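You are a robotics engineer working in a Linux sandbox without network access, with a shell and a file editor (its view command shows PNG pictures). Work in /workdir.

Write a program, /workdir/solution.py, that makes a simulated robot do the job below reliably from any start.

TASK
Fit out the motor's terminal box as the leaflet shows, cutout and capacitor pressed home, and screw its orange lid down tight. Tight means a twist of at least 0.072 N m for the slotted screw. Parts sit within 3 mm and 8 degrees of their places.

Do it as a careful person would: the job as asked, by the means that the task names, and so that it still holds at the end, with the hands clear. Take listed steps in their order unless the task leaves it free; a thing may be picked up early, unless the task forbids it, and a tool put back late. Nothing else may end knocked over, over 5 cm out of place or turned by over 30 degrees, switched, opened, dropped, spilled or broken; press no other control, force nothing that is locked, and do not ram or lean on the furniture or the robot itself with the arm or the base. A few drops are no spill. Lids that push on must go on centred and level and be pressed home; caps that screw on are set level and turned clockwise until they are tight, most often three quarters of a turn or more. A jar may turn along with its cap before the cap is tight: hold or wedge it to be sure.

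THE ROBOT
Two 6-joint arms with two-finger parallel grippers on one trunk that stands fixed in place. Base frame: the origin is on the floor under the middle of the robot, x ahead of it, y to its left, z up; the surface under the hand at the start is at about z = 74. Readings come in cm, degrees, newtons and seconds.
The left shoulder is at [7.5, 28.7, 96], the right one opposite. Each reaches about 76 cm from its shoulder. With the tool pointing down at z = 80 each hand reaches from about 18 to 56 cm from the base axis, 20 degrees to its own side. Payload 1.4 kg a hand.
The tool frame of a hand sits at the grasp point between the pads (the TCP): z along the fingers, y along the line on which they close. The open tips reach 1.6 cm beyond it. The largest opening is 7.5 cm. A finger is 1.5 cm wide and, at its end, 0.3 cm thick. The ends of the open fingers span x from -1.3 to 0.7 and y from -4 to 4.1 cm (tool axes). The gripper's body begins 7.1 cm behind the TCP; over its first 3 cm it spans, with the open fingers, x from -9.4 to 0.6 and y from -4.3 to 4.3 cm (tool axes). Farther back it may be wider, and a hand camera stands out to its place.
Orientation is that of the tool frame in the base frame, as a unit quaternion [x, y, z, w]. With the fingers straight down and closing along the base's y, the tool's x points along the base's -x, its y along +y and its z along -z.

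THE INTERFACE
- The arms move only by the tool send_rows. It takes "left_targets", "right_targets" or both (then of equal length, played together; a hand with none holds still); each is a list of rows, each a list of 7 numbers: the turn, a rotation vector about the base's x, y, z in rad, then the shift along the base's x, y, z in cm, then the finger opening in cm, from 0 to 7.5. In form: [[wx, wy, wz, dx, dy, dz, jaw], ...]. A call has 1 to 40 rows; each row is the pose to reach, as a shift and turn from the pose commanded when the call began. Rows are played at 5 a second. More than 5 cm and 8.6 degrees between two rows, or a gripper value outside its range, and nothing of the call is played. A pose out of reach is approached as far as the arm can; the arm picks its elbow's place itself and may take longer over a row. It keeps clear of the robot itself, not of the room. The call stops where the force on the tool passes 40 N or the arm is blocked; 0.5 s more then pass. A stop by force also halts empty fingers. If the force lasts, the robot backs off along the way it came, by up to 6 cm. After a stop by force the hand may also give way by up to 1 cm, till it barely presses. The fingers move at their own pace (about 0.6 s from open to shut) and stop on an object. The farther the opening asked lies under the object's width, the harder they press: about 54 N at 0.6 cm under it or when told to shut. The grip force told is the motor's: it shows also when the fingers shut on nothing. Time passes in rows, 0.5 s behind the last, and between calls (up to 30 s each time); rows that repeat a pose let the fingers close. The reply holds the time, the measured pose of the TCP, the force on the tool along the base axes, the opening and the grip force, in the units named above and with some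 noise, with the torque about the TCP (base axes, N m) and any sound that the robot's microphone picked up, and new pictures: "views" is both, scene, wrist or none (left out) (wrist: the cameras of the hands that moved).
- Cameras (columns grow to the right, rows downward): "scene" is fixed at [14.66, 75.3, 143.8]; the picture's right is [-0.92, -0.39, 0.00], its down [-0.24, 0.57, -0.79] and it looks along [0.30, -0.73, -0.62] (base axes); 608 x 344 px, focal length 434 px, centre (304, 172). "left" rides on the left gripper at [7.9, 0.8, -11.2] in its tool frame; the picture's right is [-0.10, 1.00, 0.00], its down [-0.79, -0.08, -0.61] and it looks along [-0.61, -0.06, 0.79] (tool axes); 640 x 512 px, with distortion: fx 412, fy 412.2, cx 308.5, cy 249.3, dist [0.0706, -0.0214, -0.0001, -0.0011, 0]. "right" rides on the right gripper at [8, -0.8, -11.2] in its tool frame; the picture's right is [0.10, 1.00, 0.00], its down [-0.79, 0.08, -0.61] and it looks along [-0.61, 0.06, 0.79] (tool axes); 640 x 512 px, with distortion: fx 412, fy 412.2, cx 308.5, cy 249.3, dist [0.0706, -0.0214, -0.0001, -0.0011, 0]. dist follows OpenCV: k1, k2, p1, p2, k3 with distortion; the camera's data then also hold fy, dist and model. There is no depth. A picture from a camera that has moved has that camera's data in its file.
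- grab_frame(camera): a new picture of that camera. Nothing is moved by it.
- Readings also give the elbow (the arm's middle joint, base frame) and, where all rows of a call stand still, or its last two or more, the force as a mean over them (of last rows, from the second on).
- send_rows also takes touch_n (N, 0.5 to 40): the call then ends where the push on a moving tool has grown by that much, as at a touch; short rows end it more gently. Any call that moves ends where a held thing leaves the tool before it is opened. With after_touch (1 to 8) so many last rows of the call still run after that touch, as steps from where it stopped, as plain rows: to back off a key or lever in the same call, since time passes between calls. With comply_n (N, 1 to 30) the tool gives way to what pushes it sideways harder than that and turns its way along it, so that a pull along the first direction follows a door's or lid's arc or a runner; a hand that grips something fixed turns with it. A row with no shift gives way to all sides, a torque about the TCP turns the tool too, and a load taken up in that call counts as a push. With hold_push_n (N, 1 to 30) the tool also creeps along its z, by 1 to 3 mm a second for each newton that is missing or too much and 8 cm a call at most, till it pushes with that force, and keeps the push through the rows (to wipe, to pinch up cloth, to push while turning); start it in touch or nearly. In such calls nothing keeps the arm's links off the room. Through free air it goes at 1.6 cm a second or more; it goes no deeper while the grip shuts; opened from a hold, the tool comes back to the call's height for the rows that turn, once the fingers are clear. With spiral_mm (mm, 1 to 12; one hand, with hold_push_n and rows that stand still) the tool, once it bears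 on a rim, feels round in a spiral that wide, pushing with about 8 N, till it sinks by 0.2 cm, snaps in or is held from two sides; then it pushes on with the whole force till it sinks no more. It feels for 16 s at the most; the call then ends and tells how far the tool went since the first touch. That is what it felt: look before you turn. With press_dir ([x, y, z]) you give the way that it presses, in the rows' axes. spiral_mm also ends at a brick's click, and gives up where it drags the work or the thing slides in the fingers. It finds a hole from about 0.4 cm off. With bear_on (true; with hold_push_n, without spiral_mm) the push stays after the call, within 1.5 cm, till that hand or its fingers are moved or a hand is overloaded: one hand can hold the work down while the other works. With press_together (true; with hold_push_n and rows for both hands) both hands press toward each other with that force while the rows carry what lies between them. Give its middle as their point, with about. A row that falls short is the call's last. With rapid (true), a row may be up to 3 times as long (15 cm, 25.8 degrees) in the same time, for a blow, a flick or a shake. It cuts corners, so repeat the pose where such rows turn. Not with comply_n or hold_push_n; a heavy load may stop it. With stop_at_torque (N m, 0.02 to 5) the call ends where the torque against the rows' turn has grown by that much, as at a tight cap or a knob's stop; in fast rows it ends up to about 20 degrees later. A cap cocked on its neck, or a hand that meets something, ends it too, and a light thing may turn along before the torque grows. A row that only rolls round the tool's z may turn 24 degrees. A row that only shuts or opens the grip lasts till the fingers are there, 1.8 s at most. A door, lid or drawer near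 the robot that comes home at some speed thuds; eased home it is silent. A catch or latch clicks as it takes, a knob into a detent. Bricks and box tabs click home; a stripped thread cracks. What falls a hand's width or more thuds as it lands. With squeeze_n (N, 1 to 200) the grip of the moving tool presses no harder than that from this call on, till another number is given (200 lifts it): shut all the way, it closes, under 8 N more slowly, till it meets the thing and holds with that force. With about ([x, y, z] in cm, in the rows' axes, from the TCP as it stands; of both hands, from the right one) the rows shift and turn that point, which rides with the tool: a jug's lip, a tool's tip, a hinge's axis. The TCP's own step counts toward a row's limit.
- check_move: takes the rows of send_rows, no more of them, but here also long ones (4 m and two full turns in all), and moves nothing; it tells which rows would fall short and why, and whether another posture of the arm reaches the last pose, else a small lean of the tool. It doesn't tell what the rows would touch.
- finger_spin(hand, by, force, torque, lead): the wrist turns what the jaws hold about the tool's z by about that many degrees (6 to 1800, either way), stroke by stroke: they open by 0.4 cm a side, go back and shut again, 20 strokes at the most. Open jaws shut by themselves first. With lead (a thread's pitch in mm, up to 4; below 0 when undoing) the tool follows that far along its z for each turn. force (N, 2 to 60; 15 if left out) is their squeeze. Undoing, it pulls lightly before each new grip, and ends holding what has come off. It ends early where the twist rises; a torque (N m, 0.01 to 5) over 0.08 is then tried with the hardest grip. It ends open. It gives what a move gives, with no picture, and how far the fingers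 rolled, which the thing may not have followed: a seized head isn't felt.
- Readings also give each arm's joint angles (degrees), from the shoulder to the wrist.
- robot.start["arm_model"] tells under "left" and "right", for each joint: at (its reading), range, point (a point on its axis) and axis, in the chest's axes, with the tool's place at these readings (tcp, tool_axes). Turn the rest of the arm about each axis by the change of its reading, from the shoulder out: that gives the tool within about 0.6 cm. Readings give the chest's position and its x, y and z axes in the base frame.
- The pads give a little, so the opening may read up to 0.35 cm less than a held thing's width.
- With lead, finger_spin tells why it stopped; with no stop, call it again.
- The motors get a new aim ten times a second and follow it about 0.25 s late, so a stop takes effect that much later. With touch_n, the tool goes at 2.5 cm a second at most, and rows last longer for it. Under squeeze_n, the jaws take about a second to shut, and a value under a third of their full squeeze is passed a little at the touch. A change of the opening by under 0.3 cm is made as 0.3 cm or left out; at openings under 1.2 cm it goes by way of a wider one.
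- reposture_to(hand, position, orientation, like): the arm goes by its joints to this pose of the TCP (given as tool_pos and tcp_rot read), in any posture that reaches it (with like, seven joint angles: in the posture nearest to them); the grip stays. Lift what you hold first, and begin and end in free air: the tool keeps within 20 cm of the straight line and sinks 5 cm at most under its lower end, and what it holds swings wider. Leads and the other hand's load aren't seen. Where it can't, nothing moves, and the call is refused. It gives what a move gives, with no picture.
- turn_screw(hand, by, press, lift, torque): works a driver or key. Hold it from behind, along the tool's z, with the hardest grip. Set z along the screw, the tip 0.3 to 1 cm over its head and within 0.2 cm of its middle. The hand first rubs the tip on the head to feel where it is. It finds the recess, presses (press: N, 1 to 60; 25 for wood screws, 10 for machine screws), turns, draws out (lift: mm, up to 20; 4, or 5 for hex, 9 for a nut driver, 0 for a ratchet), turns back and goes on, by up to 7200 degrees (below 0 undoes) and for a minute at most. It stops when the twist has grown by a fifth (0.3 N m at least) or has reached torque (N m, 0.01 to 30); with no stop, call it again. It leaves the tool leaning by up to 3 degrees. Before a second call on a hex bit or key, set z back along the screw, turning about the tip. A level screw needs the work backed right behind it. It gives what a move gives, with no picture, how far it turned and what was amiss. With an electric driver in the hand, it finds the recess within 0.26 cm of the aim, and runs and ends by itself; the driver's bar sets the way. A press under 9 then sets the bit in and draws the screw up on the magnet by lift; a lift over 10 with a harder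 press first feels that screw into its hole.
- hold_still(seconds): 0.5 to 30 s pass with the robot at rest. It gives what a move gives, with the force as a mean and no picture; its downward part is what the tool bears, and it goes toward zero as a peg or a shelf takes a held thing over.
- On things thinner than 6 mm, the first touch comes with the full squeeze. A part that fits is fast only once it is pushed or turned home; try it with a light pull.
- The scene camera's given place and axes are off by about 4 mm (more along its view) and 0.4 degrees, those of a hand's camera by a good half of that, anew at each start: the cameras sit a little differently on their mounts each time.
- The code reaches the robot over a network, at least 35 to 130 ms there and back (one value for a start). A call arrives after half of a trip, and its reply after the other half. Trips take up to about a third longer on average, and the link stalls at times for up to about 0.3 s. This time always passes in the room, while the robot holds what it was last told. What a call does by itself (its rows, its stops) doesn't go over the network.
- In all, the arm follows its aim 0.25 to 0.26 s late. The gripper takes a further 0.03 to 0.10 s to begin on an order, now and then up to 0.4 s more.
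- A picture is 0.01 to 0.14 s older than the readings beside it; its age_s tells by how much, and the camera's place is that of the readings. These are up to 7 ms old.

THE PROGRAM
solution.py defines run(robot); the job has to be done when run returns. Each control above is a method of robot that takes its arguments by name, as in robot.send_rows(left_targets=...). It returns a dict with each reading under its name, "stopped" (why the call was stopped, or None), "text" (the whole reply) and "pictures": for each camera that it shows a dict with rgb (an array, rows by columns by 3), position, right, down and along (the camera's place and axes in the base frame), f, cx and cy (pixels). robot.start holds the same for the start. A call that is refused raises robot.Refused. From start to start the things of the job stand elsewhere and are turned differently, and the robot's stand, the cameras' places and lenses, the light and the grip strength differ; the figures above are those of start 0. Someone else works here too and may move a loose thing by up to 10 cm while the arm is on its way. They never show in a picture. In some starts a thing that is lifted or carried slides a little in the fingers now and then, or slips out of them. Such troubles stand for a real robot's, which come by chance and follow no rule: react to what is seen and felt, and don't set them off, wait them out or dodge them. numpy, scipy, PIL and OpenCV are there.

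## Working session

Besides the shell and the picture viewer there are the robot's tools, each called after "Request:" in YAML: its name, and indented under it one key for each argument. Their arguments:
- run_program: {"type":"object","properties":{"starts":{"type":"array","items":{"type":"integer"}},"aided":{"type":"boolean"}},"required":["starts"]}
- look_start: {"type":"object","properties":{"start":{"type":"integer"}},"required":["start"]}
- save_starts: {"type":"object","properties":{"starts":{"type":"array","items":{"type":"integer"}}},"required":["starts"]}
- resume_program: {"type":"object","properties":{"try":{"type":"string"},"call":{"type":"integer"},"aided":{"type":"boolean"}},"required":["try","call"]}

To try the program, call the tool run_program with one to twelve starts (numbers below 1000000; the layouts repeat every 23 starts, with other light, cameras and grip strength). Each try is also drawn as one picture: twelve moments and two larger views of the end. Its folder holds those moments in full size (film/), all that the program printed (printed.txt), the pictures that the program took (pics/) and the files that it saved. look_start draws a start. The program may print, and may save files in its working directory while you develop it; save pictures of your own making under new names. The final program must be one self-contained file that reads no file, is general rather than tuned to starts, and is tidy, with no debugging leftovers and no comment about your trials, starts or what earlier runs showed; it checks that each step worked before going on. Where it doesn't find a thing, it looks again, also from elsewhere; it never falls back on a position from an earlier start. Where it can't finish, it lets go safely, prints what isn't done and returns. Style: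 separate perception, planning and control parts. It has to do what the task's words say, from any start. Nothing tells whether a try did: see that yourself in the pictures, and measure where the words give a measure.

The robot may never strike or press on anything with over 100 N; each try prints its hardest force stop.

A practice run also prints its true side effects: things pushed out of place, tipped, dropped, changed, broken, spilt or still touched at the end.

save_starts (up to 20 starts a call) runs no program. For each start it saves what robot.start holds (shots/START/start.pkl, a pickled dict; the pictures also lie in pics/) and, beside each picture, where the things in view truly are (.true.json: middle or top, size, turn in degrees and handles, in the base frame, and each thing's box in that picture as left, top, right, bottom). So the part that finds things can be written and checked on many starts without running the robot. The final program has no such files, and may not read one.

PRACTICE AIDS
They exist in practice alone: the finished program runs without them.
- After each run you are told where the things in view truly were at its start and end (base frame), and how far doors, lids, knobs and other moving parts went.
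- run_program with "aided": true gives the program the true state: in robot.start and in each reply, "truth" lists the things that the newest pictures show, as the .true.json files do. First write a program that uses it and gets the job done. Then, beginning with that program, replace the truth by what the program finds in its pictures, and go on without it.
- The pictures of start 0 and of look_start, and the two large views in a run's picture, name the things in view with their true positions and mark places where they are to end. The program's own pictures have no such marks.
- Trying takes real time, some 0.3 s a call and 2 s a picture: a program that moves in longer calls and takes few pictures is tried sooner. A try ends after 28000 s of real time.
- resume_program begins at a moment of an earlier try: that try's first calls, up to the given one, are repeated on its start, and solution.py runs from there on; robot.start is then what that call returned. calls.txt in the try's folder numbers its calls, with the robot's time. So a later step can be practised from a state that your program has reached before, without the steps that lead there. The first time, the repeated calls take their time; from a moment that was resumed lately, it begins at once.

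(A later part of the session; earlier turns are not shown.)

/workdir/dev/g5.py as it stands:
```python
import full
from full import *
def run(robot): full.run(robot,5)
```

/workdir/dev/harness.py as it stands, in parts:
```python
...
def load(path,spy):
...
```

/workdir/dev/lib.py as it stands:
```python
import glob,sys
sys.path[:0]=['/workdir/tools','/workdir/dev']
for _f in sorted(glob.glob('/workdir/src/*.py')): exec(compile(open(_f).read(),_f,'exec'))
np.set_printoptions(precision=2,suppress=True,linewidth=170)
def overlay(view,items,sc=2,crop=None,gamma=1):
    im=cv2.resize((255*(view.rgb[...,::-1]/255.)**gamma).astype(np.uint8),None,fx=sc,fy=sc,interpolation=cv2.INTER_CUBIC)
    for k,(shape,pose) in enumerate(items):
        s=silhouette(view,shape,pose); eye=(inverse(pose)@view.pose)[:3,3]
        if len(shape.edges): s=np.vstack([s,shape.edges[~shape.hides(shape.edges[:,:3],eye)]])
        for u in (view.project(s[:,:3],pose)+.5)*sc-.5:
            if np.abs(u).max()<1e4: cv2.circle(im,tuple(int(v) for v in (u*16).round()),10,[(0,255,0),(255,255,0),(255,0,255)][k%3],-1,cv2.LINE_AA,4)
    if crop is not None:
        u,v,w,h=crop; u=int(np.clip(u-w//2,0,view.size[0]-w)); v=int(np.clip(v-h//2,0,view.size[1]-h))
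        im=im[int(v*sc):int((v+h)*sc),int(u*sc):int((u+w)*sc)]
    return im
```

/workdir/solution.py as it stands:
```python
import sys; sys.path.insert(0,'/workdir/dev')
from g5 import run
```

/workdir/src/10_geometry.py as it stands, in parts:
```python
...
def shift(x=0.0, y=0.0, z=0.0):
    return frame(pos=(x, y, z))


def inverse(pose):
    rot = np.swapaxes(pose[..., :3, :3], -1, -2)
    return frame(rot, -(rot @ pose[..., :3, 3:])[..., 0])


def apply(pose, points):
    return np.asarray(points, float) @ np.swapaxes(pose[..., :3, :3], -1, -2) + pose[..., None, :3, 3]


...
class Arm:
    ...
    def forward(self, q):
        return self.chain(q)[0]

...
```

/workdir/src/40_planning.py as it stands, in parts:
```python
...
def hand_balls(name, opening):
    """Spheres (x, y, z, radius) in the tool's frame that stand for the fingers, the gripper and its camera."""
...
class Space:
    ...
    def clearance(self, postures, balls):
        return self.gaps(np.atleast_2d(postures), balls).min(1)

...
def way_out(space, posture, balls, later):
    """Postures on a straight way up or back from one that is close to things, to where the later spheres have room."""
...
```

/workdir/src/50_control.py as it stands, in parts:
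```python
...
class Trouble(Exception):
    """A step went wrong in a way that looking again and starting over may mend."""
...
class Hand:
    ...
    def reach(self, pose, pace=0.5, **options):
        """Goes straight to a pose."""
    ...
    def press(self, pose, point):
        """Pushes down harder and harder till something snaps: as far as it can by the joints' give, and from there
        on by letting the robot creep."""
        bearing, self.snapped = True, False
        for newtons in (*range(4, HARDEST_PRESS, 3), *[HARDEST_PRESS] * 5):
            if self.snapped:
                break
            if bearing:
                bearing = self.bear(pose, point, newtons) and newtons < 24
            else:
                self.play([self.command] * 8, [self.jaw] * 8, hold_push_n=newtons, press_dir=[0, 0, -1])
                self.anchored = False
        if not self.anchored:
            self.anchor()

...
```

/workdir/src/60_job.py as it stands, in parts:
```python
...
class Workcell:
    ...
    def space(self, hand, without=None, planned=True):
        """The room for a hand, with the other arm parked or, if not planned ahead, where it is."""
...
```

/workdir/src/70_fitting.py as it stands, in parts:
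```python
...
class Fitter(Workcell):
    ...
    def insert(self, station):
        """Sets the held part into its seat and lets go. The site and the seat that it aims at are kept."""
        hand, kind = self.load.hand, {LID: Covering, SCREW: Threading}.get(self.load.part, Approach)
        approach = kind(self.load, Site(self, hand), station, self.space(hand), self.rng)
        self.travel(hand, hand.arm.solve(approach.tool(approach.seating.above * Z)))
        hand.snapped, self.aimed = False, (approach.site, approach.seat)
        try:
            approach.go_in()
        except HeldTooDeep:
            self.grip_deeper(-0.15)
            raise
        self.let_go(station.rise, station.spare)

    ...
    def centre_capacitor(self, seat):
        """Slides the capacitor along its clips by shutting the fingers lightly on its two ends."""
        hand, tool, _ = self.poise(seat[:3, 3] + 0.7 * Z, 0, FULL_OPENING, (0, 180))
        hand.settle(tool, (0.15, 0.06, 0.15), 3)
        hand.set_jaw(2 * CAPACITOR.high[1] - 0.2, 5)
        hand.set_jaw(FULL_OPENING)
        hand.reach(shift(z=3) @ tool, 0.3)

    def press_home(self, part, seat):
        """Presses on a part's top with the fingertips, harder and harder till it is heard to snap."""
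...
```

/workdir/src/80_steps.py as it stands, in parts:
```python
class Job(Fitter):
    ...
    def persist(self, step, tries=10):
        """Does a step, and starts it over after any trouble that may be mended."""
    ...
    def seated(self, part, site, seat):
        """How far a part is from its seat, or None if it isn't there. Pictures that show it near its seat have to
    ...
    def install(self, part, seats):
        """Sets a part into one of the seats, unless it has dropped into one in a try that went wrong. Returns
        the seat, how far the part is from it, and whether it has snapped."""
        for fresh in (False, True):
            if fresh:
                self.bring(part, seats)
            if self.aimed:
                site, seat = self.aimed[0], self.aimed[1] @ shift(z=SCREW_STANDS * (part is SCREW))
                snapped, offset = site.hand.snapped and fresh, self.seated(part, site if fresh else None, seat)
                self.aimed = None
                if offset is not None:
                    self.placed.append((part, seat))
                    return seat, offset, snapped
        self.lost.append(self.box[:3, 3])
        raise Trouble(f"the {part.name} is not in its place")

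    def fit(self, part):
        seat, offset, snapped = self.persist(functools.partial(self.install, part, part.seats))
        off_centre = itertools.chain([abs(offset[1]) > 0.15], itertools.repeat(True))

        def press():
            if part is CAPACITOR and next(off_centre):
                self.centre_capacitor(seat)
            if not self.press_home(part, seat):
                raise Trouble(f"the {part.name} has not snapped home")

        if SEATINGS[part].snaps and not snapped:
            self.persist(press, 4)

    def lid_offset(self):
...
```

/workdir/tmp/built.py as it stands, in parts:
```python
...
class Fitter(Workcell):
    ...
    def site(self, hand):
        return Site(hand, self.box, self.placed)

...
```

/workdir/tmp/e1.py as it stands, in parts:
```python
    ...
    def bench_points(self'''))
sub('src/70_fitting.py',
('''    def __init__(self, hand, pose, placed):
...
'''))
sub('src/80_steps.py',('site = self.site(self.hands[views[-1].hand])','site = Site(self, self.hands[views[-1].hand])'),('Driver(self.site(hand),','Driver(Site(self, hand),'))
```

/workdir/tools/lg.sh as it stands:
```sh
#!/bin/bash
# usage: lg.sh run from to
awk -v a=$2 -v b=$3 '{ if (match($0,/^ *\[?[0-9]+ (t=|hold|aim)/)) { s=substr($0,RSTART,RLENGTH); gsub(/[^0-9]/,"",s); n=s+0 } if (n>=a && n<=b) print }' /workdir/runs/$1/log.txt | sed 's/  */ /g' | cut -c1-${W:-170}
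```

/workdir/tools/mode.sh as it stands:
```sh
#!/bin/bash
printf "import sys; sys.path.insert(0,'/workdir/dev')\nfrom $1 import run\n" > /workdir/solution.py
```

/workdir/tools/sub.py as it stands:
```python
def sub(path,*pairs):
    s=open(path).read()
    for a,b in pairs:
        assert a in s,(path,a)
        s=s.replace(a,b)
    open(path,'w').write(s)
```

```bash
cd /workdir; grep -a -v -E "^  (bear|[0-9]+ aim)" runs/073_start77/log.txt | cut -c1-220 | head -60
```

```text
[199 t=382] ===== fit the grommet
[204 t=397] PLAN grommet [59.92  1.82] rest 0 score 0.71 right stop [33.47 -2.09] lean -60 cost 19.2 ASKEW tilt 49 yaw 33 o 4.7 true ([60.0, 1.8, 74.9], 0, 178.0)
[206 t=428] PLAN grommet [59.92  1.82] rest 0 score 0.71 right stop [33.47 -2.09] lean -60 cost 17.9 ASKEW tilt 50 yaw 33 o 3.7 true ([60.0, 1.8, 74.9], 0, 178.0)
[209 t=467] PLAN RAKE grommet [59.92  1.82] right cost 28.5 slack 0.7 lean -66 stroke [ 2.19 -1.84  0.  ] tip [59.31  2.94 76.24] true ([60.0, 1.8, 74.9], 0, 178.0)
 again [-0.71  0.24 -0.08 -0.12]
[222 t=521] PLAN RAKE grommet [59.98  1.36] right cost 28.3 slack 0.0 lean -61 stroke [-0.5  -2.84  0.  ] tip [60.53  2.8  76.27] true ([60.0, 1.6, 74.9], 0, 178.0)
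 again [-0.24  0.44  0.1  -0.12]
[235 t=574] PLAN RAKE grommet [59.54 -0.37] right cost 15.4 slack 0.0 lean -54 stroke [ 1.14 -6.46  0.  ] tip [59.74  1.09 76.22] true ([59.6, -0.1, 74.9], 0, -179.0)
 again [-0.08  0.43  0.03 -0.16]
[248 t=628] LOST grommet [60.56 -6.14] ([60.1, -3.7, 74.9], 0, 178.0)
[250 t=630] stock [('ommet', [60.0, -4.0])]
[252 t=634] PLAN grommet [60.05 -3.9 ] rest 0 score 1.05 right stop [33.47 -2.09] lean -32 cost 4.3 ASKEW tilt 22 yaw 4 o 3.7 true ([60.1, -3.7, 74.9], 0, 178.0)
 again [ 0.23  0.36  0.08 -0.2 ]
picked grommet right w2.1 lean -32/-32 cost 4.3 [0.03 0.05 1.59] [-0.11 -0.    1.29] 2.05
  grip change [0. 0. 0.] [0. 0. 0.] goal
  [267 t=682.6] stopped in row 4 (right hand): the held thing left the tool; the commanded pose is now the measured one
[268 t=683] TROUBLE stopped in row 4 (right hand): the held thing left the tool; the commanded pose is now the measured one
Trying again: stopped in row 4 (right hand): the held thing left the tool; the commanded pose is now the measured one.
[272 t=688] stock [('ommet', [34.0, -2.0])]
[274 t=691] PLAN grommet [33.72 -2.09] rest 0 score 1.06 right final lean -25 cost 7.4  true ([33.7, -2.3, 74.9], 0, 142.0)
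 again [-0.32  0.16  0.2   0.07]
picked grommet right w1.4 lean -25/-25 cost 7.4 [ 0.04 -0.    1.14] [0.05 0.   1.17] 1.33
  grip change [-0. -0.  0.] [0.01 0.   0.03] goal
[316 t=748] seated [-0.05 -0.42 -0.71 -0.03  0.04  0.02] [(0.0, -6.2, -1.0, 0, -180.0)]
CHECKPOINT s4 call 316 t=748.4
```

```bash
cd /workdir/dev && cat > t16.py <<'E'
from harness import *
for run,ck in (('070_start80','s7'),('070_start80','s6'),('070_start75','s7'),('070_start82','s2')):
    c=load(f'/workdir/runs/{run}/{ck}.ck',None); c.__class__=Job
    for h in c.out:
        sp=c.space(h,planned=False); now=hand_balls(h.name,h.opening); then=hand_balls(h.name,7.5); both=np.vstack([now,then])
        out=way_out(sp,h.posture,now,both)
        print(run,ck,h.name,h.opening,sp.clearance(out,now),sp.clearance(out,both),apply(inverse(c.box),h.arm.forward(out)[:,:3,3])[[0,-1]].tolist())
E
python t16.py | cut -c1-300; cd ..; tools/mode.sh short
```

```text
070_start80 s7 right 1.55 [0.55 1.07 1.97 2.94] [-0.16  0.84  1.84  2.84] [[-3.5055904053610405, -6.109313437532837, 4.437110245904222], [-3.5055904053610334, -6.10931343753283, 7.437110245904222]]
070_start80 s6 right 1.58 [1.39 1.98 2.69] [1.39 1.98 2.69] [[4.923673315432076, -6.493977565751113, 4.277528675358781], [4.923673315432069, -6.493977565751108, 6.277528675358781]]
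070_start75 s7 right 1.57 [0.77 1.59 2.54] [0.59 1.5  2.48] [[-4.314012362208665, -6.500940970618675, 3.994379110281983], [-4.308803139691015, -7.784812050923978, 5.527887477770236]]
070_start82 s2 left 2.51 [1.52 2.52 3.51] [1.32 2.32 3.32] [[-3.992134078852004, -2.4805215522986988, 2.817274169559738], [-3.992134078852004, -2.4805215522986988, 4.817274169559738]]
```

Request:
run_program:
  starts: [92,98,103,111,114,93,94,95,96,97,99,101]
  aided: true

```text
start 92: the program ran to its end; ended at 1522 s after 770 calls; force stops 0; side effects: none; picture: runs/074_start92/film.png
truly, at the start (base frame, cm): terminal block middle [41.1, 12.1, 74.7], turned 88.0 degrees; cable grommet middle [29.9, 19.4, 74.9], turned -162.0 degrees; hooded box lid middle [60.3, -17.2, 75.7], turned 174.0 degrees; thermal cutout middle [40.2, 34.3, 74.8], turned -170.0 degrees; run capacitor middle [31.5, 6.4, 75.5], turned 4.0 degrees; slotted screw middle [30.9, 28.5, 74.4], turned 167.0 degrees; slotted screw middle [38.1, -1.2, 74.4], turned -68.0 degrees; slotted screw middle [32.9, -10.1, 74.3], turned 148.0 degrees; slotted screw middle [37.0, -14.5, 74.3], turned 166.0 degrees; open pump motor middle [50.5, 9.1, 81.3], turned -90.0 degrees; blue wound pole middle [40.1, -35.0, 76.8], turned 0.0 degrees; blue wound pole middle [47.1, -35.0, 76.8], turned 0.0 degrees; yellow wound pole middle [40.1, -42.0, 76.8], turned 0.0 degrees; cross screwdriver middle [57.7, -35.5, 84.8], turned -107.0 degrees; flat screwdriver middle [60.0, 33.2, 85.3], turned -86.0 degrees
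truly, at the end (base frame, cm): hooded box lid middle [50.5, 10.0, 89.9], turned 90.0 degrees; slotted screw middle [46.2, 4.5, 88.9], turned -14.0 degrees; slotted screw middle [46.2, 15.5, 88.8], turned -122.0 degrees; slotted screw middle [54.8, 15.5, 88.9], turned -78.0 degrees; red wound pole middle [40.1, -49.0, 76.8], turned 0.0 degrees; yellow wound pole middle [40.1, -42.0, 76.8], turned 0.0 degrees; blue wound pole middle [40.1, -35.0, 76.8], turned 0.0 degrees; red wound pole middle [47.1, -49.0, 76.8], turned 0.0 degrees; yellow wound pole middle [47.1, -42.0, 76.8], turned 0.0 degrees; blue wound pole middle [47.1, -35.0, 76.8], turned 0.0 degrees; cross screwdriver middle [57.7, -35.5, 84.8], turned -107.0 degrees
0:122 1:243 2:359 3:450 4:515 5:639 6:767 7:858 8:968 9:1118 10:1238 11:1312 12:1435 13:1512 cpu 208
0 []

start 98: the program ran to its end; ended at 1347 s after 645 calls; force stops 0; side effects: none; picture: runs/074_start98/film.png
truly, at the start (base frame, cm): terminal block middle [38.4, -10.6, 74.7], turned -107.0 degrees; cable grommet middle [33.3, 11.4, 74.9], turned -93.0 degrees; hooded box lid middle [54.1, -24.9, 75.7], turned -178.0 degrees; thermal cutout middle [55.4, 27.9, 74.9], turned -138.0 degrees; run capacitor middle [44.4, 15.1, 75.5], turned -148.0 degrees; slotted screw middle [36.4, -24.4, 74.4], turned -72.0 degrees; slotted screw middle [39.7, 1.9, 74.3], turned 167.0 degrees; slotted screw middle [49.9, -37.8, 74.4], turned 154.0 degrees; flat screwdriver middle [60.0, 18.2, 85.3], turned -86.0 degrees; open pump motor middle [50.5, -5.9, 81.3], turned -90.0 degrees; blue wound pole middle [40.1, -50.0, 76.8], turned 0.0 degrees; blue wound pole middle [47.1, -50.0, 76.8], turned 0.0 degrees;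 cross screwdriver middle [57.7, -50.5, 84.8], turned -107.0 degrees; yellow wound pole middle [47.1, -57.0, 76.8], turned 0.0 degrees
truly, at the end (base frame, cm): hooded box lid middle [50.5, -5.0, 89.9], turned -90.0 degrees; slotted screw middle [46.2, -10.5, 88.8], turned -76.0 degrees; slotted screw middle [54.8, -10.5, 88.9], turned 69.0 degrees; slotted screw middle [46.2, 0.5, 88.8], turned -42.0 degrees; blue wound pole middle [40.1, -50.0, 76.8], turned 0.0 degrees; yellow wound pole middle [40.1, -57.0, 76.8], turned 0.0 degrees; red wound pole middle [40.1, -64.0, 76.8], turned 0.0 degrees; blue wound pole middle [47.1, -50.0, 76.8], turned 0.0 degrees; yellow wound pole middle [47.1, -57.0, 76.8], turned 0.0 degrees; cross screwdriver middle [57.7, -50.5, 84.8], turned -107.0 degrees; red wound pole middle [47.1, -64.0, 76.8], turned 0.0 degrees
0:147 1:227 2:313 3:374 4:413 5:484 6:614 7:686 8:824 9:948 10:1071 11:1143 12:1261 13:1336 cpu 166
0 []

start 103: the program ran to its end; ended at 1538 s after 607 calls; force stops 0; side effects: none; picture: runs/074_start103/film.png
truly, at the start (base frame, cm): terminal block middle [29.9, -23.6, 74.7], turned -5.0 degrees; cable grommet middle [17.5, -27.0, 74.9], turned -173.0 degrees; hooded box lid middle [32.4, -48.5, 75.7], turned 57.0 degrees; thermal cutout middle [53.6, 0.1, 74.9], turned -57.0 degrees; run capacitor middle [54.2, -8.4, 75.5], turned 170.0 degrees; slotted screw middle [48.3, -41.5, 74.4], turned -111.0 degrees; slotted screw middle [53.5, -32.8, 74.3], turned 127.0 degrees; slotted screw middle [34.7, -10.8, 74.3], turned 75.0 degrees; cross screwdriver middle [15.7, -65.9, 84.8], turned -152.0 degrees; open pump motor middle [42.1, -29.3, 81.3], turned -135.0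 degrees; leaflet middle [57.2, -54.4, 87.3], turned -127.0 degrees; blue wound pole middle [8.6, -58.1, 76.8], turned -45.0 degrees; blue wound pole middle [3.6, -53.1, 76.8], turned -45.0 degrees; yellow wound pole middle [3.6, -63.0, 76.8], turned -45.0 degrees; insulating disc middle [8.8, -72.5, 74.9], turned -135.0 degrees
truly, at the end (base frame, cm): cable grommet middle [38.4, -33.1, 87.6], turned 45.0 degrees; hooded box lid middle [42.8, -28.6, 89.9], turned 45.0 degrees; slotted screw middle [17.1, -36.5, 74.3], turned 92.0 degrees; slotted screw middle [22.2, -67.3, 74.3], turned -65.0 degrees; cross screwdriver middle [15.7, -65.9, 84.8], turned -152.0 degrees; blue wound pole middle [8.6, -58.1, 76.8], turned -45.0 degrees; blue wound pole middle [3.6, -53.1, 76.8], turned -45.0 degrees; yellow wound pole middle [3.6, -63.0, 76.8], turned -45.0 degrees; yellow wound pole middle [-1.3, -58.1, 76.8], turned -45.0 degrees; open pump motor middle [42.2, -29.3, 81.3], turned -135.0 degrees; red wound pole middle [-1.3, -68.0, 76.8], turned -45.0 degrees; insulating disc middle [8.8, -72.5, 74.9], turned -135.0 degrees; red wound pole middle [-6.3, -63.0, 76.8], turned -45.0 degrees; leaflet middle [57.2, -54.4, 87.3], turned -127.0 degrees
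0:140 1:215 2:263 3:320 4:445 5:507 FAIL set screw 1: the screw has slipped out of the fingers 7:849 8:974 FAIL set screw 4: a pose was out of the right arm's reach 10:1428 FAIL tighten the screw in hole 4: there is no screw in this hole FAIL tighten the screw in hole 2: there is no screw in this hole 13:1531 cpu 508
38 ['305:the screw is not in the fingers as it should', '305:the screw has slipped out of the fingers', '310:the screw is not in the fingers as it should', '310:the screw has slipped out of the fingers', '314:the screw is not in the fingers as it should', '314:the screw has slipped out of the fingers', '318:the screw is not in the fingers as it should', '318:the screw has slipped out of the fingers']

start 111: the program ran to its end; ended at 2622 s after 1258 calls; force stops 0; side effects: none; picture: runs/074_start111/film.png
truly, at the start (base frame, cm): terminal block middle [35.1, 8.3, 74.7], turned -117.0 degrees; cable grommet middle [44.3, -4.2, 74.9], turned 113.0 degrees; hooded box lid middle [65.3, -17.5, 75.7], turned 114.0 degrees; thermal cutout middle [46.1, 40.3, 74.9], turned -82.0 degrees; run capacitor middle [52.9, 31.8, 75.5], turned 31.0 degrees; slotted screw middle [38.4, -9.7, 74.3], turned -114.0 degrees; slotted screw middle [44.1, 13.1, 74.3], turned 154.0 degrees; slotted screw middle [50.4, -28.2, 74.3], turned -160.0 degrees; yellow wound pole middle [45.1, -47.0, 76.8], turned 0.0 degrees; blue wound pole middle [45.1, -40.0, 76.8], turned 0.0 degrees; red wound pole middle [45.1, -54.0, 76.8], turned 0.0 degrees; yellow wound pole middle [52.1, -47.0, 76.8], turned 0.0 degrees; blue wound pole middle [52.1, -40.0, 76.8], turned 0.0 degrees; red wound pole middle [52.1, -54.0, 76.8], turned 0.0 degrees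; cross screwdriver middle [62.7, -40.5, 84.8], turned -107.0 degrees
truly, at the end (base frame, cm): 
0:164 1:224 2:600 3:693 4:759 5:938 6:1131 7:1322 8:1417 FAIL set screw 4: the fingers did not close on the screw as they should 10:2374 FAIL tighten the screw in hole 4: there is no screw in this hole 12:2505 13:2612 cpu 394
16 ['179:the thermal cutout does not go in', '421:the lid is not in the fingers as it should b', '548:the screw is not in its place', '757:the fingers did not close on the screw as th', '770:the screw is no longer where it was', '781:the screw is no longer where it was', '797:the screw is no longer where it was', '818:the fingers did not close on the screw as th']

start 114: the program ran to its end; ended at 537 s after 345 calls; force stops 0; side effects: none; picture: runs/074_start114/film.png
truly, at the start (base frame, cm): terminal block middle [43.9, -11.1, 74.7], turned -20.0 degrees; cable grommet middle [53.3, -11.6, 74.9], turned 101.0 degrees; hooded box lid middle [28.4, -50.5, 75.7], turned 144.0 degrees; thermal cutout middle [36.7, -26.1, 74.9], turned -82.0 degrees; run capacitor middle [59.0, -4.7, 75.5], turned -169.0 degrees; slotted screw middle [38.2, -58.8, 74.4], turned 141.0 degrees; slotted screw middle [24.7, -27.0, 74.3], turned 79.0 degrees; slotted screw middle [28.6, -38.2, 74.3], turned -151.0 degrees; slotted screw middle [46.5, -46.6, 74.4], turned 169.0 degrees; open pump motor middle [42.1, -36.3, 81.3], turned -135.0 degrees; flat screwdriver middle [65.9, -26.0, 85.3], turned -131.0 degrees; cross screwdriver middle [15.7, -73.0, 84.8], turned -152.0 degrees; leaflet middle [68.2, -45.1, 87.3], turned -136.0 degrees; blue wound pole middle [8.6, -65.1, 76.8], turned -45.0 degrees
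truly, at the end (base frame, cm): terminal block middle [42.2, -32.1, 87.1], turned -135.0 degrees; cable grommet middle [53.3, -11.6, 74.9], turned 101.0 degrees; hooded box lid middle [28.4, -50.5, 75.7], turned 144.0 degrees; thermal cutout middle [38.7, -35.5, 87.5], turned 45.0 degrees; run capacitor middle [43.3, -36.3, 88.2], turned -135.0 degrees; slotted screw middle [38.2, -58.8, 74.4], turned 141.0 degrees; slotted screw middle [46.5, -46.6, 74.4], turned 169.0 degrees; cross screwdriver middle [15.7, -73.0, 84.8], turned -152.0 degrees; blue wound pole middle [3.6, -60.2, 76.8], turned -45.0 degrees; open pump motor middle [42.1, -36.3, 81.3], turned -135.0 degrees
0:152 1:222 2:320 FAIL fit the capacitor: the capacitor has not snapped home cpu 48
4 ['239:the capacitor has not snapped home', '272:the capacitor has not snapped home', '306:the capacitor has not snapped home', '342:the capacitor has not snapped home']

start 93: the program ran to its end; ended at 1411 s after 676 calls; force stops 0; side effects: none; picture: runs/074_start93/film.png
truly, at the start (base frame, cm): terminal block middle [44.2, 11.0, 74.7], turned 164.0 degrees; cable grommet middle [33.9, 17.0, 74.9], turned -128.0 degrees; hooded box lid middle [55.5, -29.0, 75.7], turned -15.0 degrees; thermal cutout middle [41.8, 15.8, 74.9], turned 120.0 degrees; run capacitor middle [54.6, 12.2, 75.5], turned 17.0 degrees; slotted screw middle [40.0, -4.2, 74.3], turned 103.0 degrees; slotted screw middle [34.6, 3.1, 74.3], turned 158.0 degrees; slotted screw middle [30.1, -29.0, 74.4], turned 37.0 degrees; slotted screw middle [30.6, -12.5, 74.3], turned -106.0 degrees; open pump motor middle [50.5, -5.9, 81.3], turned -90.0 degrees; flat screwdriver middle [60.0, 18.2, 85.3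], turned -86.0 degrees
truly, at the end (base frame, cm): hooded box lid middle [50.5, -5.0, 89.9], turned 90.0 degrees; slotted screw middle [46.2, -10.5, 88.8], turned -166.0 degrees; slotted screw middle [54.8, -10.5, 88.9], turned 102.0 degrees; slotted screw middle [46.2, 0.5, 88.8], turned -42.0 degrees; blue wound pole middle [40.1, -50.0, 76.8], turned 0.0 degrees; yellow wound pole middle [40.1, -57.0, 76.8], turned 0.0 degrees; red wound pole middle [40.1, -64.0, 76.8], turned 0.0 degrees; blue wound pole middle [47.1, -50.0, 76.8], turned 0.0 degrees; yellow wound pole middle [47.1, -57.0, 76.8], turned 0.0 degrees; cross screwdriver middle [57.7, -50.5, 84.8], turned -107.0 degrees; red wound pole middle [47.1, -64.0, 76.8], turned 0.0 degrees
0:138 1:247 2:319 3:469 4:580 5:640 6:714 7:783 8:857 9:1016 10:1138 11:1210 12:1329 13:1404 cpu 191
1 ['491:the fingers did not close on the screw as th']

start 94: the program ran to its end; ended at 729 s after 409 calls; force stops 0; side effects: none; picture: runs/074_start94/film.png
truly, at the start (base frame, cm): terminal block middle [21.0, 62.3, 74.7], turned 24.0 degrees; cable grommet middle [11.7, 60.5, 74.9], turned 143.0 degrees; hooded box lid middle [52.4, 33.7, 75.7], turned 117.0 degrees; run capacitor middle [5.4, 62.4, 75.5], turned -120.0 degrees; slotted screw middle [27.1, 24.7, 74.4], turned -153.0 degrees; flat screwdriver middle [18.9, 72.9, 85.3], turned -41.0 degrees; open pump motor middle [29.3, 49.2, 81.3], turned -45.0 degrees; red wound pole middle [63.0, 0.8, 76.8], turned 45.0 degrees; yellow wound pole middle [58.1, 5.8, 76.8], turned 45.0 degrees; leaflet middle [51.3, 69.9, 87.3], turned -34.0 degrees; blue wound pole middle [53.1, 10.7, 76.8], turned 45.0 degrees
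truly, at the end (base frame, cm): terminal block middle [25.0, 49.3, 87.1], turned -45.0 degrees; cable grommet middle [33.0, 45.5, 87.6], turned 135.0 degrees; hooded box lid middle [52.4, 33.7, 75.7], turned 117.0 degrees; thermal cutout middle [28.4, 45.8, 87.5], turned -46.0 degrees; run capacitor middle [29.2, 50.4, 88.2], turned -45.0 degrees; slotted screw middle [48.1, 20.6, 74.4], turned -142.0 degrees; slotted screw middle [27.1, 24.7, 74.4], turned -153.0 degrees; open pump motor middle [29.3, 49.2, 81.3], turned -45.0 degrees; flat screwdriver middle [18.9, 72.9, 85.3], turned -41.0 degrees
0:150 1:256 2:316 3:388 4:441 FAIL put the lid on: no lid was found cpu 75
1 ['406:no lid was found']

start 95: the program ran to its end; ended at 1388 s after 664 calls; force stops 0; side effects: none; picture: runs/074_start95/film.png
truly, at the start (base frame, cm): terminal block middle [40.5, 16.2, 74.7], turned -112.0 degrees; cable grommet middle [49.7, 41.5, 74.9], turned -68.0 degrees; hooded box lid middle [52.1, -11.5, 75.7], turned 173.0 degrees; thermal cutout middle [30.6, 29.9, 74.9], turned -138.0 degrees; run capacitor middle [65.7, 15.1, 75.5], turned -35.0 degrees; slotted screw middle [35.8, 28.9, 74.3], turned 150.0 degrees; slotted screw middle [29.6, 8.4, 74.3], turned -176.0 degrees; slotted screw middle [39.5, 30.7, 74.4], turned -102.0 degrees; slotted screw middle [39.5, 22.1, 74.3], turned 130.0 degrees; yellow wound pole middle [40.1, -32.0, 76.8], turned 0.0 degrees; blue wound pole middle [40.1, -25.0, 76.8], turned 0.0 degrees; yellow wound pole middle [47.1, -32.0, 76.8], turned 0.0 degrees; blue wound pole middle [47.1, -25.0, 76.8], turned 0.0 degrees; red wound pole middle [40.1, -39.0, 76.8], turned 0.0 degrees; red wound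 pole middle [47.1, -39.0, 76.8], turned 0.0 degrees; cross screwdriver middle [57.7, -25.5, 84.8], turned -107.0 degrees
truly, at the end (base frame, cm): cable grommet middle [50.2, 13.7, 87.6], turned -91.0 degrees; hooded box lid middle [50.4, 19.9, 89.9], turned 89.0 degrees; slotted screw middle [54.5, 14.3, 88.9], turned -60.0 degrees; red wound pole middle [40.1, -39.0, 76.8], turned 0.0 degrees; yellow wound pole middle [40.1, -32.0, 76.8], turned 0.0 degrees; red wound pole middle [47.1, -39.0, 76.8], turned 0.0 degrees; slot wedge middle [39.5, -70.0, 77.1], turned 0.0 degrees; blue wound pole middle [40.1, -25.0, 76.8], turned 0.0 degrees; yellow wound pole middle [47.1, -32.0, 76.8], turned 0.0 degrees; slot wedge middle [44.5, -70.0, 77.1], turned 0.0 degrees; flat screwdriver middle [60.0, 43.2, 85.3], turned -86.0 degrees; blue wound pole middle [47.1, -25.0, 76.8], turned 0.0 degrees
0:149 1:248 2:294 3:448 4:500 5:626 6:721 7:808 8:872 9:984 10:1095 11:1178 12:1290 13:1378 cpu 181
1 ['369:stopped in row 14 (left hand): the held thin']

start 96: the program ran to its end; ended at 1519 s after 722 calls; force stops 0; side effects: none; picture: runs/074_start96/film.png
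truly, at the start (base frame, cm): terminal block middle [35.9, 6.2, 74.7], turned 180.0 degrees; cable grommet middle [33.9, -13.7, 74.9], turned -34.0 degrees; hooded box lid middle [53.6, -30.8, 75.7], turned -82.0 degrees; thermal cutout middle [61.4, 31.4, 74.9], turned 158.0 degrees; run capacitor middle [31.1, 30.4, 75.5], turned -16.0 degrees; slotted screw middle [33.1, -4.5, 74.3], turned -113.0 degrees; slotted screw middle [38.9, -8.4, 74.3], turned -95.0 degrees; slotted screw middle [33.6, -25.1, 74.4], turned 21.0 degrees; slotted screw middle [39.9, -4.0, 74.4], turned 22.0 degrees; open pump motor middle [50.5, -0.9, 81.3], turned -90.0 degrees; flat screwdriver middle [60.0, 23.2, 85.3], turned -86.0 degrees
truly, at the end (base frame, cm): cable grommet middle [50.5, -6.2, 87.6], turned -90.0 degrees; hooded box lid middle [50.4, 0.0, 89.9], turned 90.0 degrees; slotted screw middle [54.8, 5.5, 88.9], turned -56.0 degrees; slotted screw middle [46.2, -5.5, 88.8], turned -99.0 degrees; slotted screw middle [46.2, 5.5, 88.8], turned -137.0 degrees; blue wound pole middle [40.1, -45.0, 76.8], turned 0.0 degrees; yellow wound pole middle [40.1, -52.0, 76.8], turned 0.0 degrees; red wound pole middle [40.1, -59.0, 76.8], turned 0.0 degrees; blue wound pole middle [47.1, -45.0, 76.8], turned 0.0 degrees; yellow wound pole middle [47.1, -52.0, 76.8], turned 0.0 degrees; red wound pole middle [47.1, -59.0, 76.8], turned 0.0 degrees; cross screwdriver middle [57.7, -45.5, 84.8], turned -107.0 degrees
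0:134 1:199 2:443 3:556 4:622 5:686 6:768 7:896 8:993 9:1104 10:1229 11:1311 12:1428 13:1508 cpu 220
1 ['123:the thermal cutout is not in the fingers as ']

start 97: the program ran to its end; ended at 1442 s after 711 calls; force stops 0; side effects: none; picture: runs/074_start97/film.png
truly, at the start (base frame, cm): terminal block middle [35.5, -17.3, 74.7], turned -159.0 degrees; cable grommet middle [49.0, -6.3, 74.9], turned -123.0 degrees; hooded box lid middle [45.7, -57.1, 75.7], turned 133.0 degrees; thermal cutout middle [56.8, -13.1, 74.9], turned -96.0 degrees; run capacitor middle [65.8, -21.7, 75.5], turned -45.0 degrees; slotted screw middle [26.5, -22.7, 74.3], turned -160.0 degrees; slotted screw middle [52.9, -7.5, 74.4], turned -166.0 degrees; slotted screw middle [39.8, -22.7, 74.4], turned 125.0 degrees; slotted screw middle [39.1, -12.9, 74.4], turned -115.0 degrees; open pump motor middle [49.2, -29.3, 81.3], turned -135.0 degrees; cross screwdriver middle [22.7, -65.9, 84.8], turned -152.0 degrees
truly, at the end (base frame, cm): terminal block middle [49.2, -25.0, 87.1], turned 45.0 degrees; cable grommet middle [45.5, -33.1, 87.6], turned -135.0 degrees; hooded box lid middle [49.9, -28.7, 89.9], turned -135.0 degrees; slotted screw middle [56.8, -27.8, 88.9], turned -53.0 degrees; slotted screw middle [50.7, -21.7, 88.9], turned 128.0 degrees; slotted screw middle [49.0, -35.6, 88.9], turned -159.0 degrees; cross screwdriver middle [22.7, -65.9, 84.8], turned -152.0 degrees; insulating disc middle [15.9, -72.5, 74.9], turned -135.0 degrees; open pump motor middle [49.2, -29.3, 81.3], turned -135.0 degrees
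0:165 1:242 2:350 3:520 4:578 5:653 6:767 7:882 8:990 9:1059 10:1177 11:1245 12:1330 13:1436 cpu 198
0 []

start 99: the program ran to its end; ended at 1539 s after 706 calls; force stops 0; side effects: none; picture: runs/074_start99/film.png
truly, at the start (base frame, cm): terminal block middle [30.6, 14.9, 74.7], turned 70.0 degrees; hooded box lid middle [62.8, -10.1, 75.7], turned 179.0 degrees; thermal cutout middle [31.6, 22.6, 74.9], turned 141.0 degrees; run capacitor middle [37.4, 18.3, 75.5], turned 121.0 degrees; slotted screw middle [38.4, 11.5, 74.4], turned 169.0 degrees; slotted screw middle [49.9, -14.9, 74.4], turned 124.0 degrees; slotted screw middle [30.3, 2.0, 74.4], turned 146.0 degrees; slotted screw middle [33.5, 7.5, 74.3], turned 54.0 degrees; open pump motor middle [50.5, 19.1, 81.3], turned -90.0 degrees; blue wound pole middle [40.1, -25.0, 76.8], turned 0.0 degrees; blue wound pole middle [47.1, -25.0, 76.8], turned 0.0 degrees; yellow wound pole middle [40.1, -32.0, 76.8], turned 0.0 degrees; cross screwdriver middle [57.7, -25.5, 84.8], turned -107.0 degrees; yellow wound pole middle [47.1, -32.0, 76.8], turned 0.0 degrees; red wound pole middle [40.1, -39.0, 76.8], turned 0.0 degrees; flat screwdriver middle [60.0, 43.2, 85.3], turned -86.0 degrees
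truly, at the end (base frame, cm): cable grommet middle [50.5, 13.8, 87.6], turned 90.0 degrees; hooded box lid middle [50.5, 19.9, 89.9], turned 90.0 degrees; slotted screw middle [54.8, 14.5, 88.9], turned -75.0 degrees; yellow wound pole middle [40.1, -32.0, 76.8], turned 0.0 degrees; red wound pole middle [47.1, -39.0, 76.8], turned 0.0 degrees; blue wound pole middle [40.1, -25.0, 76.8], turned 0.0 degrees; slot wedge middle [39.4, -70.0, 77.1], turned 0.0 degrees; flat screwdriver middle [60.0, 43.2, 85.3], turned -86.0 degrees; yellow wound pole middle [47.1, -32.0, 76.8], turned 0.0 degrees
0:139 1:198 2:244 3:350 4:444 5:582 6:690 7:827 8:932 9:1100 10:1214 11:1307 12:1436 13:1527 cpu 216
1 ['520:the fingers did not close on the screw as th']

start 101: the program ran to its end; ended at 1416 s after 675 calls; force stops 0; side effects: none; picture: runs/074_start101/film.png
truly, at the start (base frame, cm): terminal block middle [29.8, -8.3, 74.7], turned 159.0 degrees; cable grommet middle [34.7, -10.7, 74.9], turned -33.0 degrees; hooded box lid middle [55.9, -32.5, 75.7], turned -32.0 degrees; thermal cutout middle [40.1, 3.3, 74.9], turned 180.0 degrees; run capacitor middle [34.5, 20.0, 75.5], turned 48.0 degrees; slotted screw middle [35.6, -4.7, 74.3], turned 110.0 degrees; slotted screw middle [40.5, 8.2, 74.4], turned -101.0 degrees; slotted screw middle [63.8, -13.8, 74.4], turned 144.0 degrees; slotted screw middle [35.3, -28.5, 74.3], turned 126.0 degrees; open pump motor middle [50.5, -5.9, 81.3], turned -90.0 degrees; flat screwdriver middle [60.0, 18.2, 85.3], turned -86.0 degrees; blue wound pole middle [40.1, -50.0, 76.8], turned 0.0 degrees; blue wound pole middle [47.1, -50.0, 76.8], turned 0.0 degrees
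truly, at the end (base frame, cm): cable grommet middle [50.5, -11.2, 87.6], turned -90.0 degrees; hooded box lid middle [50.5, -5.0, 89.9], turned 89.0 degrees; slotted screw middle [46.2, -10.5, 88.8], turned -76.0 degrees; slotted screw middle [46.2, 0.5, 88.8], turned -37.0 degrees; blue wound pole middle [40.1, -50.0, 76.8], turned 0.0 degrees; yellow wound pole middle [40.1, -57.0, 76.8], turned 0.0 degrees; red wound pole middle [40.1, -64.0, 76.8], turned 0.0 degrees; blue wound pole middle [47.1, -50.0, 76.8], turned 0.0 degrees; yellow wound pole middle [47.1, -57.0, 76.8], turned 0.0 degrees; cross screwdriver middle [57.7, -50.5, 84.8], turned -107.0 degrees; red wound pole middle [47.1, -64.0, 76.8], turned 0.0 degrees
0:137 1:209 2:280 3:361 4:418 5:490 6:561 7:751 8:834 9:987 10:1116 11:1194 12:1321 13:1405 cpu 183
0 []
```

```bash
cd /workdir; grep -a -v -E "^  (bear|[0-9]+ aim)" runs/074_start94/log.txt | grep -a -E "stock|LOST|=====|TROUBLE" | cut -c1-260; echo; W=150 tools/lg.sh 074_start114 185 280 | head -70
```

```text
[0 t=0] ===== look over the bench
[70 t=150] stock [('block', [20.0, 63.0]), ('screw', [42.0, 52.0]), ('ommet', [11.0, 61.0]), ('screw', [28.0, 25.0]), ('screw', [19.0, 35.0]), ('utout', [-7.0, 61.0]), ('citor', [5.0, 63.0]), ('screw', [18.0, 33.0])]
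[70 t=150] ===== fit the terminal block
[127 t=256] ===== fit the thermal cutout
[166 t=316] ===== fit the capacitor
[219 t=388] ===== fit the grommet
[258 t=441] ===== put the lid on
[294 t=507] stock []
[334 t=591] stock []
[371 t=659] stock []
[406 t=722] stock []
[406 t=722] TROUBLE no lid was found

 [185 t=317.2] heard: snap
 bear 19 [0.03 0.1 0.29] [ 0.5 0.2 21.5]
[187 t=320] pressed True
CHECKPOINT s2 call 187 t=319.8
[187 t=320] ===== fit the capacitor
[190 t=327] PLAN capacitor [58.87 -4.49] rest 0 score 0.78 right final lean -30 cost 9.6 true ([59.0, -4.7, 75.5], 0, -169.0)
 again [-0.27 0.27 0.14 -0.05]
picked capacitor right w2.9 lean -30/-30 cost 9.6 [-0.2 -0. 1.05] [-0.01 0.01 1.17] 2.85
 grip change [0. 0. 0.] [0.19 0.01 0.12] goal
 205 aim 0 off [-0.24 -0.37 2.99] site 0.92 part 0.98 [-0. 1.17] (0.6, -0.4, 2.6, 2, 0.0)
 207 aim 0 off [-0.11 -0.3 2.36] site 0.91 part 0.99 [-0. 1.16] (0.8, -0.3, 2.0, 2, 0.0)
 209 aim 0 off [ 0.03 -0.29 2.12] site 0.94 part 0.99 [-0. 1.16] (1.0, -0.3, 1.7, 2, -1.0)
 211 aim 0 off [ 0.05 -0.11 0.75] site 0.91 part 1.00 [-0. 1.16] (1.0, -0.2, 0.4, 2, -1.0)
[216 t=362] seated [-0.12 -0.17 -0.11 0.05 -0.15 -0.05] [(0.9, -0.1, -0.4, 0, 0.0)]
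 [222 t=370.4] heard: snap
 bear 4 [0.1 0.14 0.36] [1.6 0.1 6.6]
 bear 7 [0.11 0.18 0.34] [-0.7 0.3 8.4]
 bear 10 [0.11 0.19 0.29] [ 0. 0.3 13.2]
 bear 13 [0.1 0.19 0.27] [ 0.6 -0.6 13.8]
 bear 16 [0.08 0.22 0.24] [-0.1 -0.2 17.7]
 bear 19 [0.08 0.21 0.24] [-0.3 0.2 21. ]
 bear 22 [0.06 0.23 0.21] [ 0.2 0.2 22.5]
 bear 25 [-0.07 0.25 0.04] [ 0.3 -0.2 25. ]
[239 t=394] pressed False
[239 t=394] TROUBLE the capacitor has not snapped home
Trying again: the capacitor has not snapped home.
[249 t=407] centred
 bear 4 [ 0.1 -0.08 0.41] [1.8 0.4 8.5]
 bear 7 [ 0.09 -0.08 0.38] [-0.1 0.5 10.1]
 bear 10 [ 0.1 -0.1 0.36] [ 1.2 -1. 12.3]
 bear 13 [ 0.09 -0.1 0.34] [ 0. -0.4 15. ]
 bear 16 [ 0.08 -0.03 0.28] [-1.3 0. 18.4]
 bear 19 [ 0.08 -0.1 0.26] [ 0.9 -0.9 21.3]
 bear 22 [ 0.04 -0.09 0.22] [ 1.3 -0.2 24. ]
 bear 25 [-0.09 -0.08 0.08] [ 0.2 -0.7 25.9]
[272 t=439] pressed False
[272 t=439] TROUBLE the capacitor has not snapped home
Trying again: the capacitor has not snapped home.
```

```bash
cd /workdir && python - <<'E'
import sys; sys.path.insert(0,'tools')
from sub import sub
sub('src/50_control.py',("        bearing, self.snapped = True, False\n","        bearing = True\n"))
sub('src/70_fitting.py',("        hand.snapped, self.aimed = False, (approach.site, approach.seat)\n","""        self.aimed = approach.site, approach.seat
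        for either in self.hands.values():
            either.snapped = False
"""),("""        hand.reach(shift(z=3) @ tool, 0.3)
        return hand.snapped
""","""        hand.reach(shift(z=3) @ tool, 0.3)
"""))
sub('src/80_steps.py',("""        the seat, how far the part is from it, and whether it has snapped.\"\"\"""","""        the seat and how far the part is from it.\"\"\""""),
("snapped, offset = site.hand.snapped and fresh, self.seated(part, site if fresh else None, seat)","offset = self.seated(part, site if fresh else None, seat)"),
("return seat, offset, snapped","return seat, offset"),
("seat, offset, snapped = self.persist(","seat, offset = self.persist("),
("""        def press():
            if part is CAPACITOR and next(off_centre):
                self.centre_capacitor(seat)
            if not self.press_home(part, seat):
                raise Trouble(f"the {part.name} has not snapped home")

        if SEATINGS[part].snaps and not snapped:
            self.persist(press, 4)
""","""        def home():
            return not SEATINGS[part].snaps or any(hand.snapped for hand in self.hands.values())

        def press():
            if not home() and part is CAPACITOR and next(off_centre):
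                self.centre_capacitor(seat)
            if not home():
                self.press_home(part, seat)
            if not home():
                raise Trouble(f"the {part.name} has not snapped home")

        self.persist(press, 4)
"""))
E
cat dev/showmap.py; grep -a -h -o "heard: .*" runs/07[04]*/log.txt | sort | uniq -c
```

```text
from harness import *
from sheet import sheet
def mapimg(c,sc=4):
    K=c.clutter; H=(K.field==0).sum(2); im=np.zeros(H.shape+(3,),np.uint8); im[K.top]=(90,110,130); im[K.bare>0]=(150,190,210)
    im[H>0]=cv2.applyColorMap((H*9).astype(np.uint8),cv2.COLORMAP_JET)[H>0]; im[K.known]=im[K.known]//2+60
    im=cv2.resize(im[::-1,::-1],None,fx=sc,fy=sc,interpolation=cv2.INTER_NEAREST); n=len(H)
    px=lambda p:(int((n-.5-(p[1]-K.cells[0,0,1]))*sc),int((n-.5-(p[0]-K.cells[0,0,0]))*sc))
    for t in getattr(c,'truth',[]):
        r=cv2.boxPoints(((0,0),tuple(t['size'][:2]),t['yaw']))+t['centre'][:2]; cv2.polylines(im,[np.array([px(p) for p in r])],True,(255,255,255) if any(k in t['name'] for k in('leaflet','driver','motor')) else (0,0,0),1)
    for b in ARM_BASE.values(): cv2.circle(im,px(b),5,(0,255,0),-1)
    return im
if __name__=='__main__': sheet([mapimg(surveyed(s)) for s in eval(sys.argv[1])],'tmp/a.png',3)
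     43 heard: snap
      1 heard: thud
      1 heard: thud | stopped in row 1 (left hand): the held thing left the tool; the commanded pose is now the measured one
      1 heard: thud, thud
```

```bash
cd /workdir; ls; ls runs | tail -15; wc -l src/*; cat tools/mode.sh; cat solution.py | head
```

```text
dev
pics
runs
shots
solution.py
src
start0
tmp
tools
071_start88
072_start77
073_start77
074_start101
074_start103
074_start111
074_start114
074_start92
074_start93
074_start94
074_start95
074_start96
074_start97
074_start98
074_start99
     8 src/00_header.txt
   192 src/10_geometry.py
   198 src/20_shapes.py
   103 src/25_parts.py
   228 src/30_vision.py
   122 src/35_finding.py
   421 src/37_bench.py
   694 src/40_planning.py
   184 src/50_control.py
   255 src/60_job.py
   524 src/70_fitting.py
   205 src/80_steps.py
  3134 total
#!/bin/bash
printf "import sys; sys.path.insert(0,'/workdir/dev')\nfrom $1 import run\n" > /workdir/solution.py
import sys; sys.path.insert(0,'/workdir/dev')
from short import run
```

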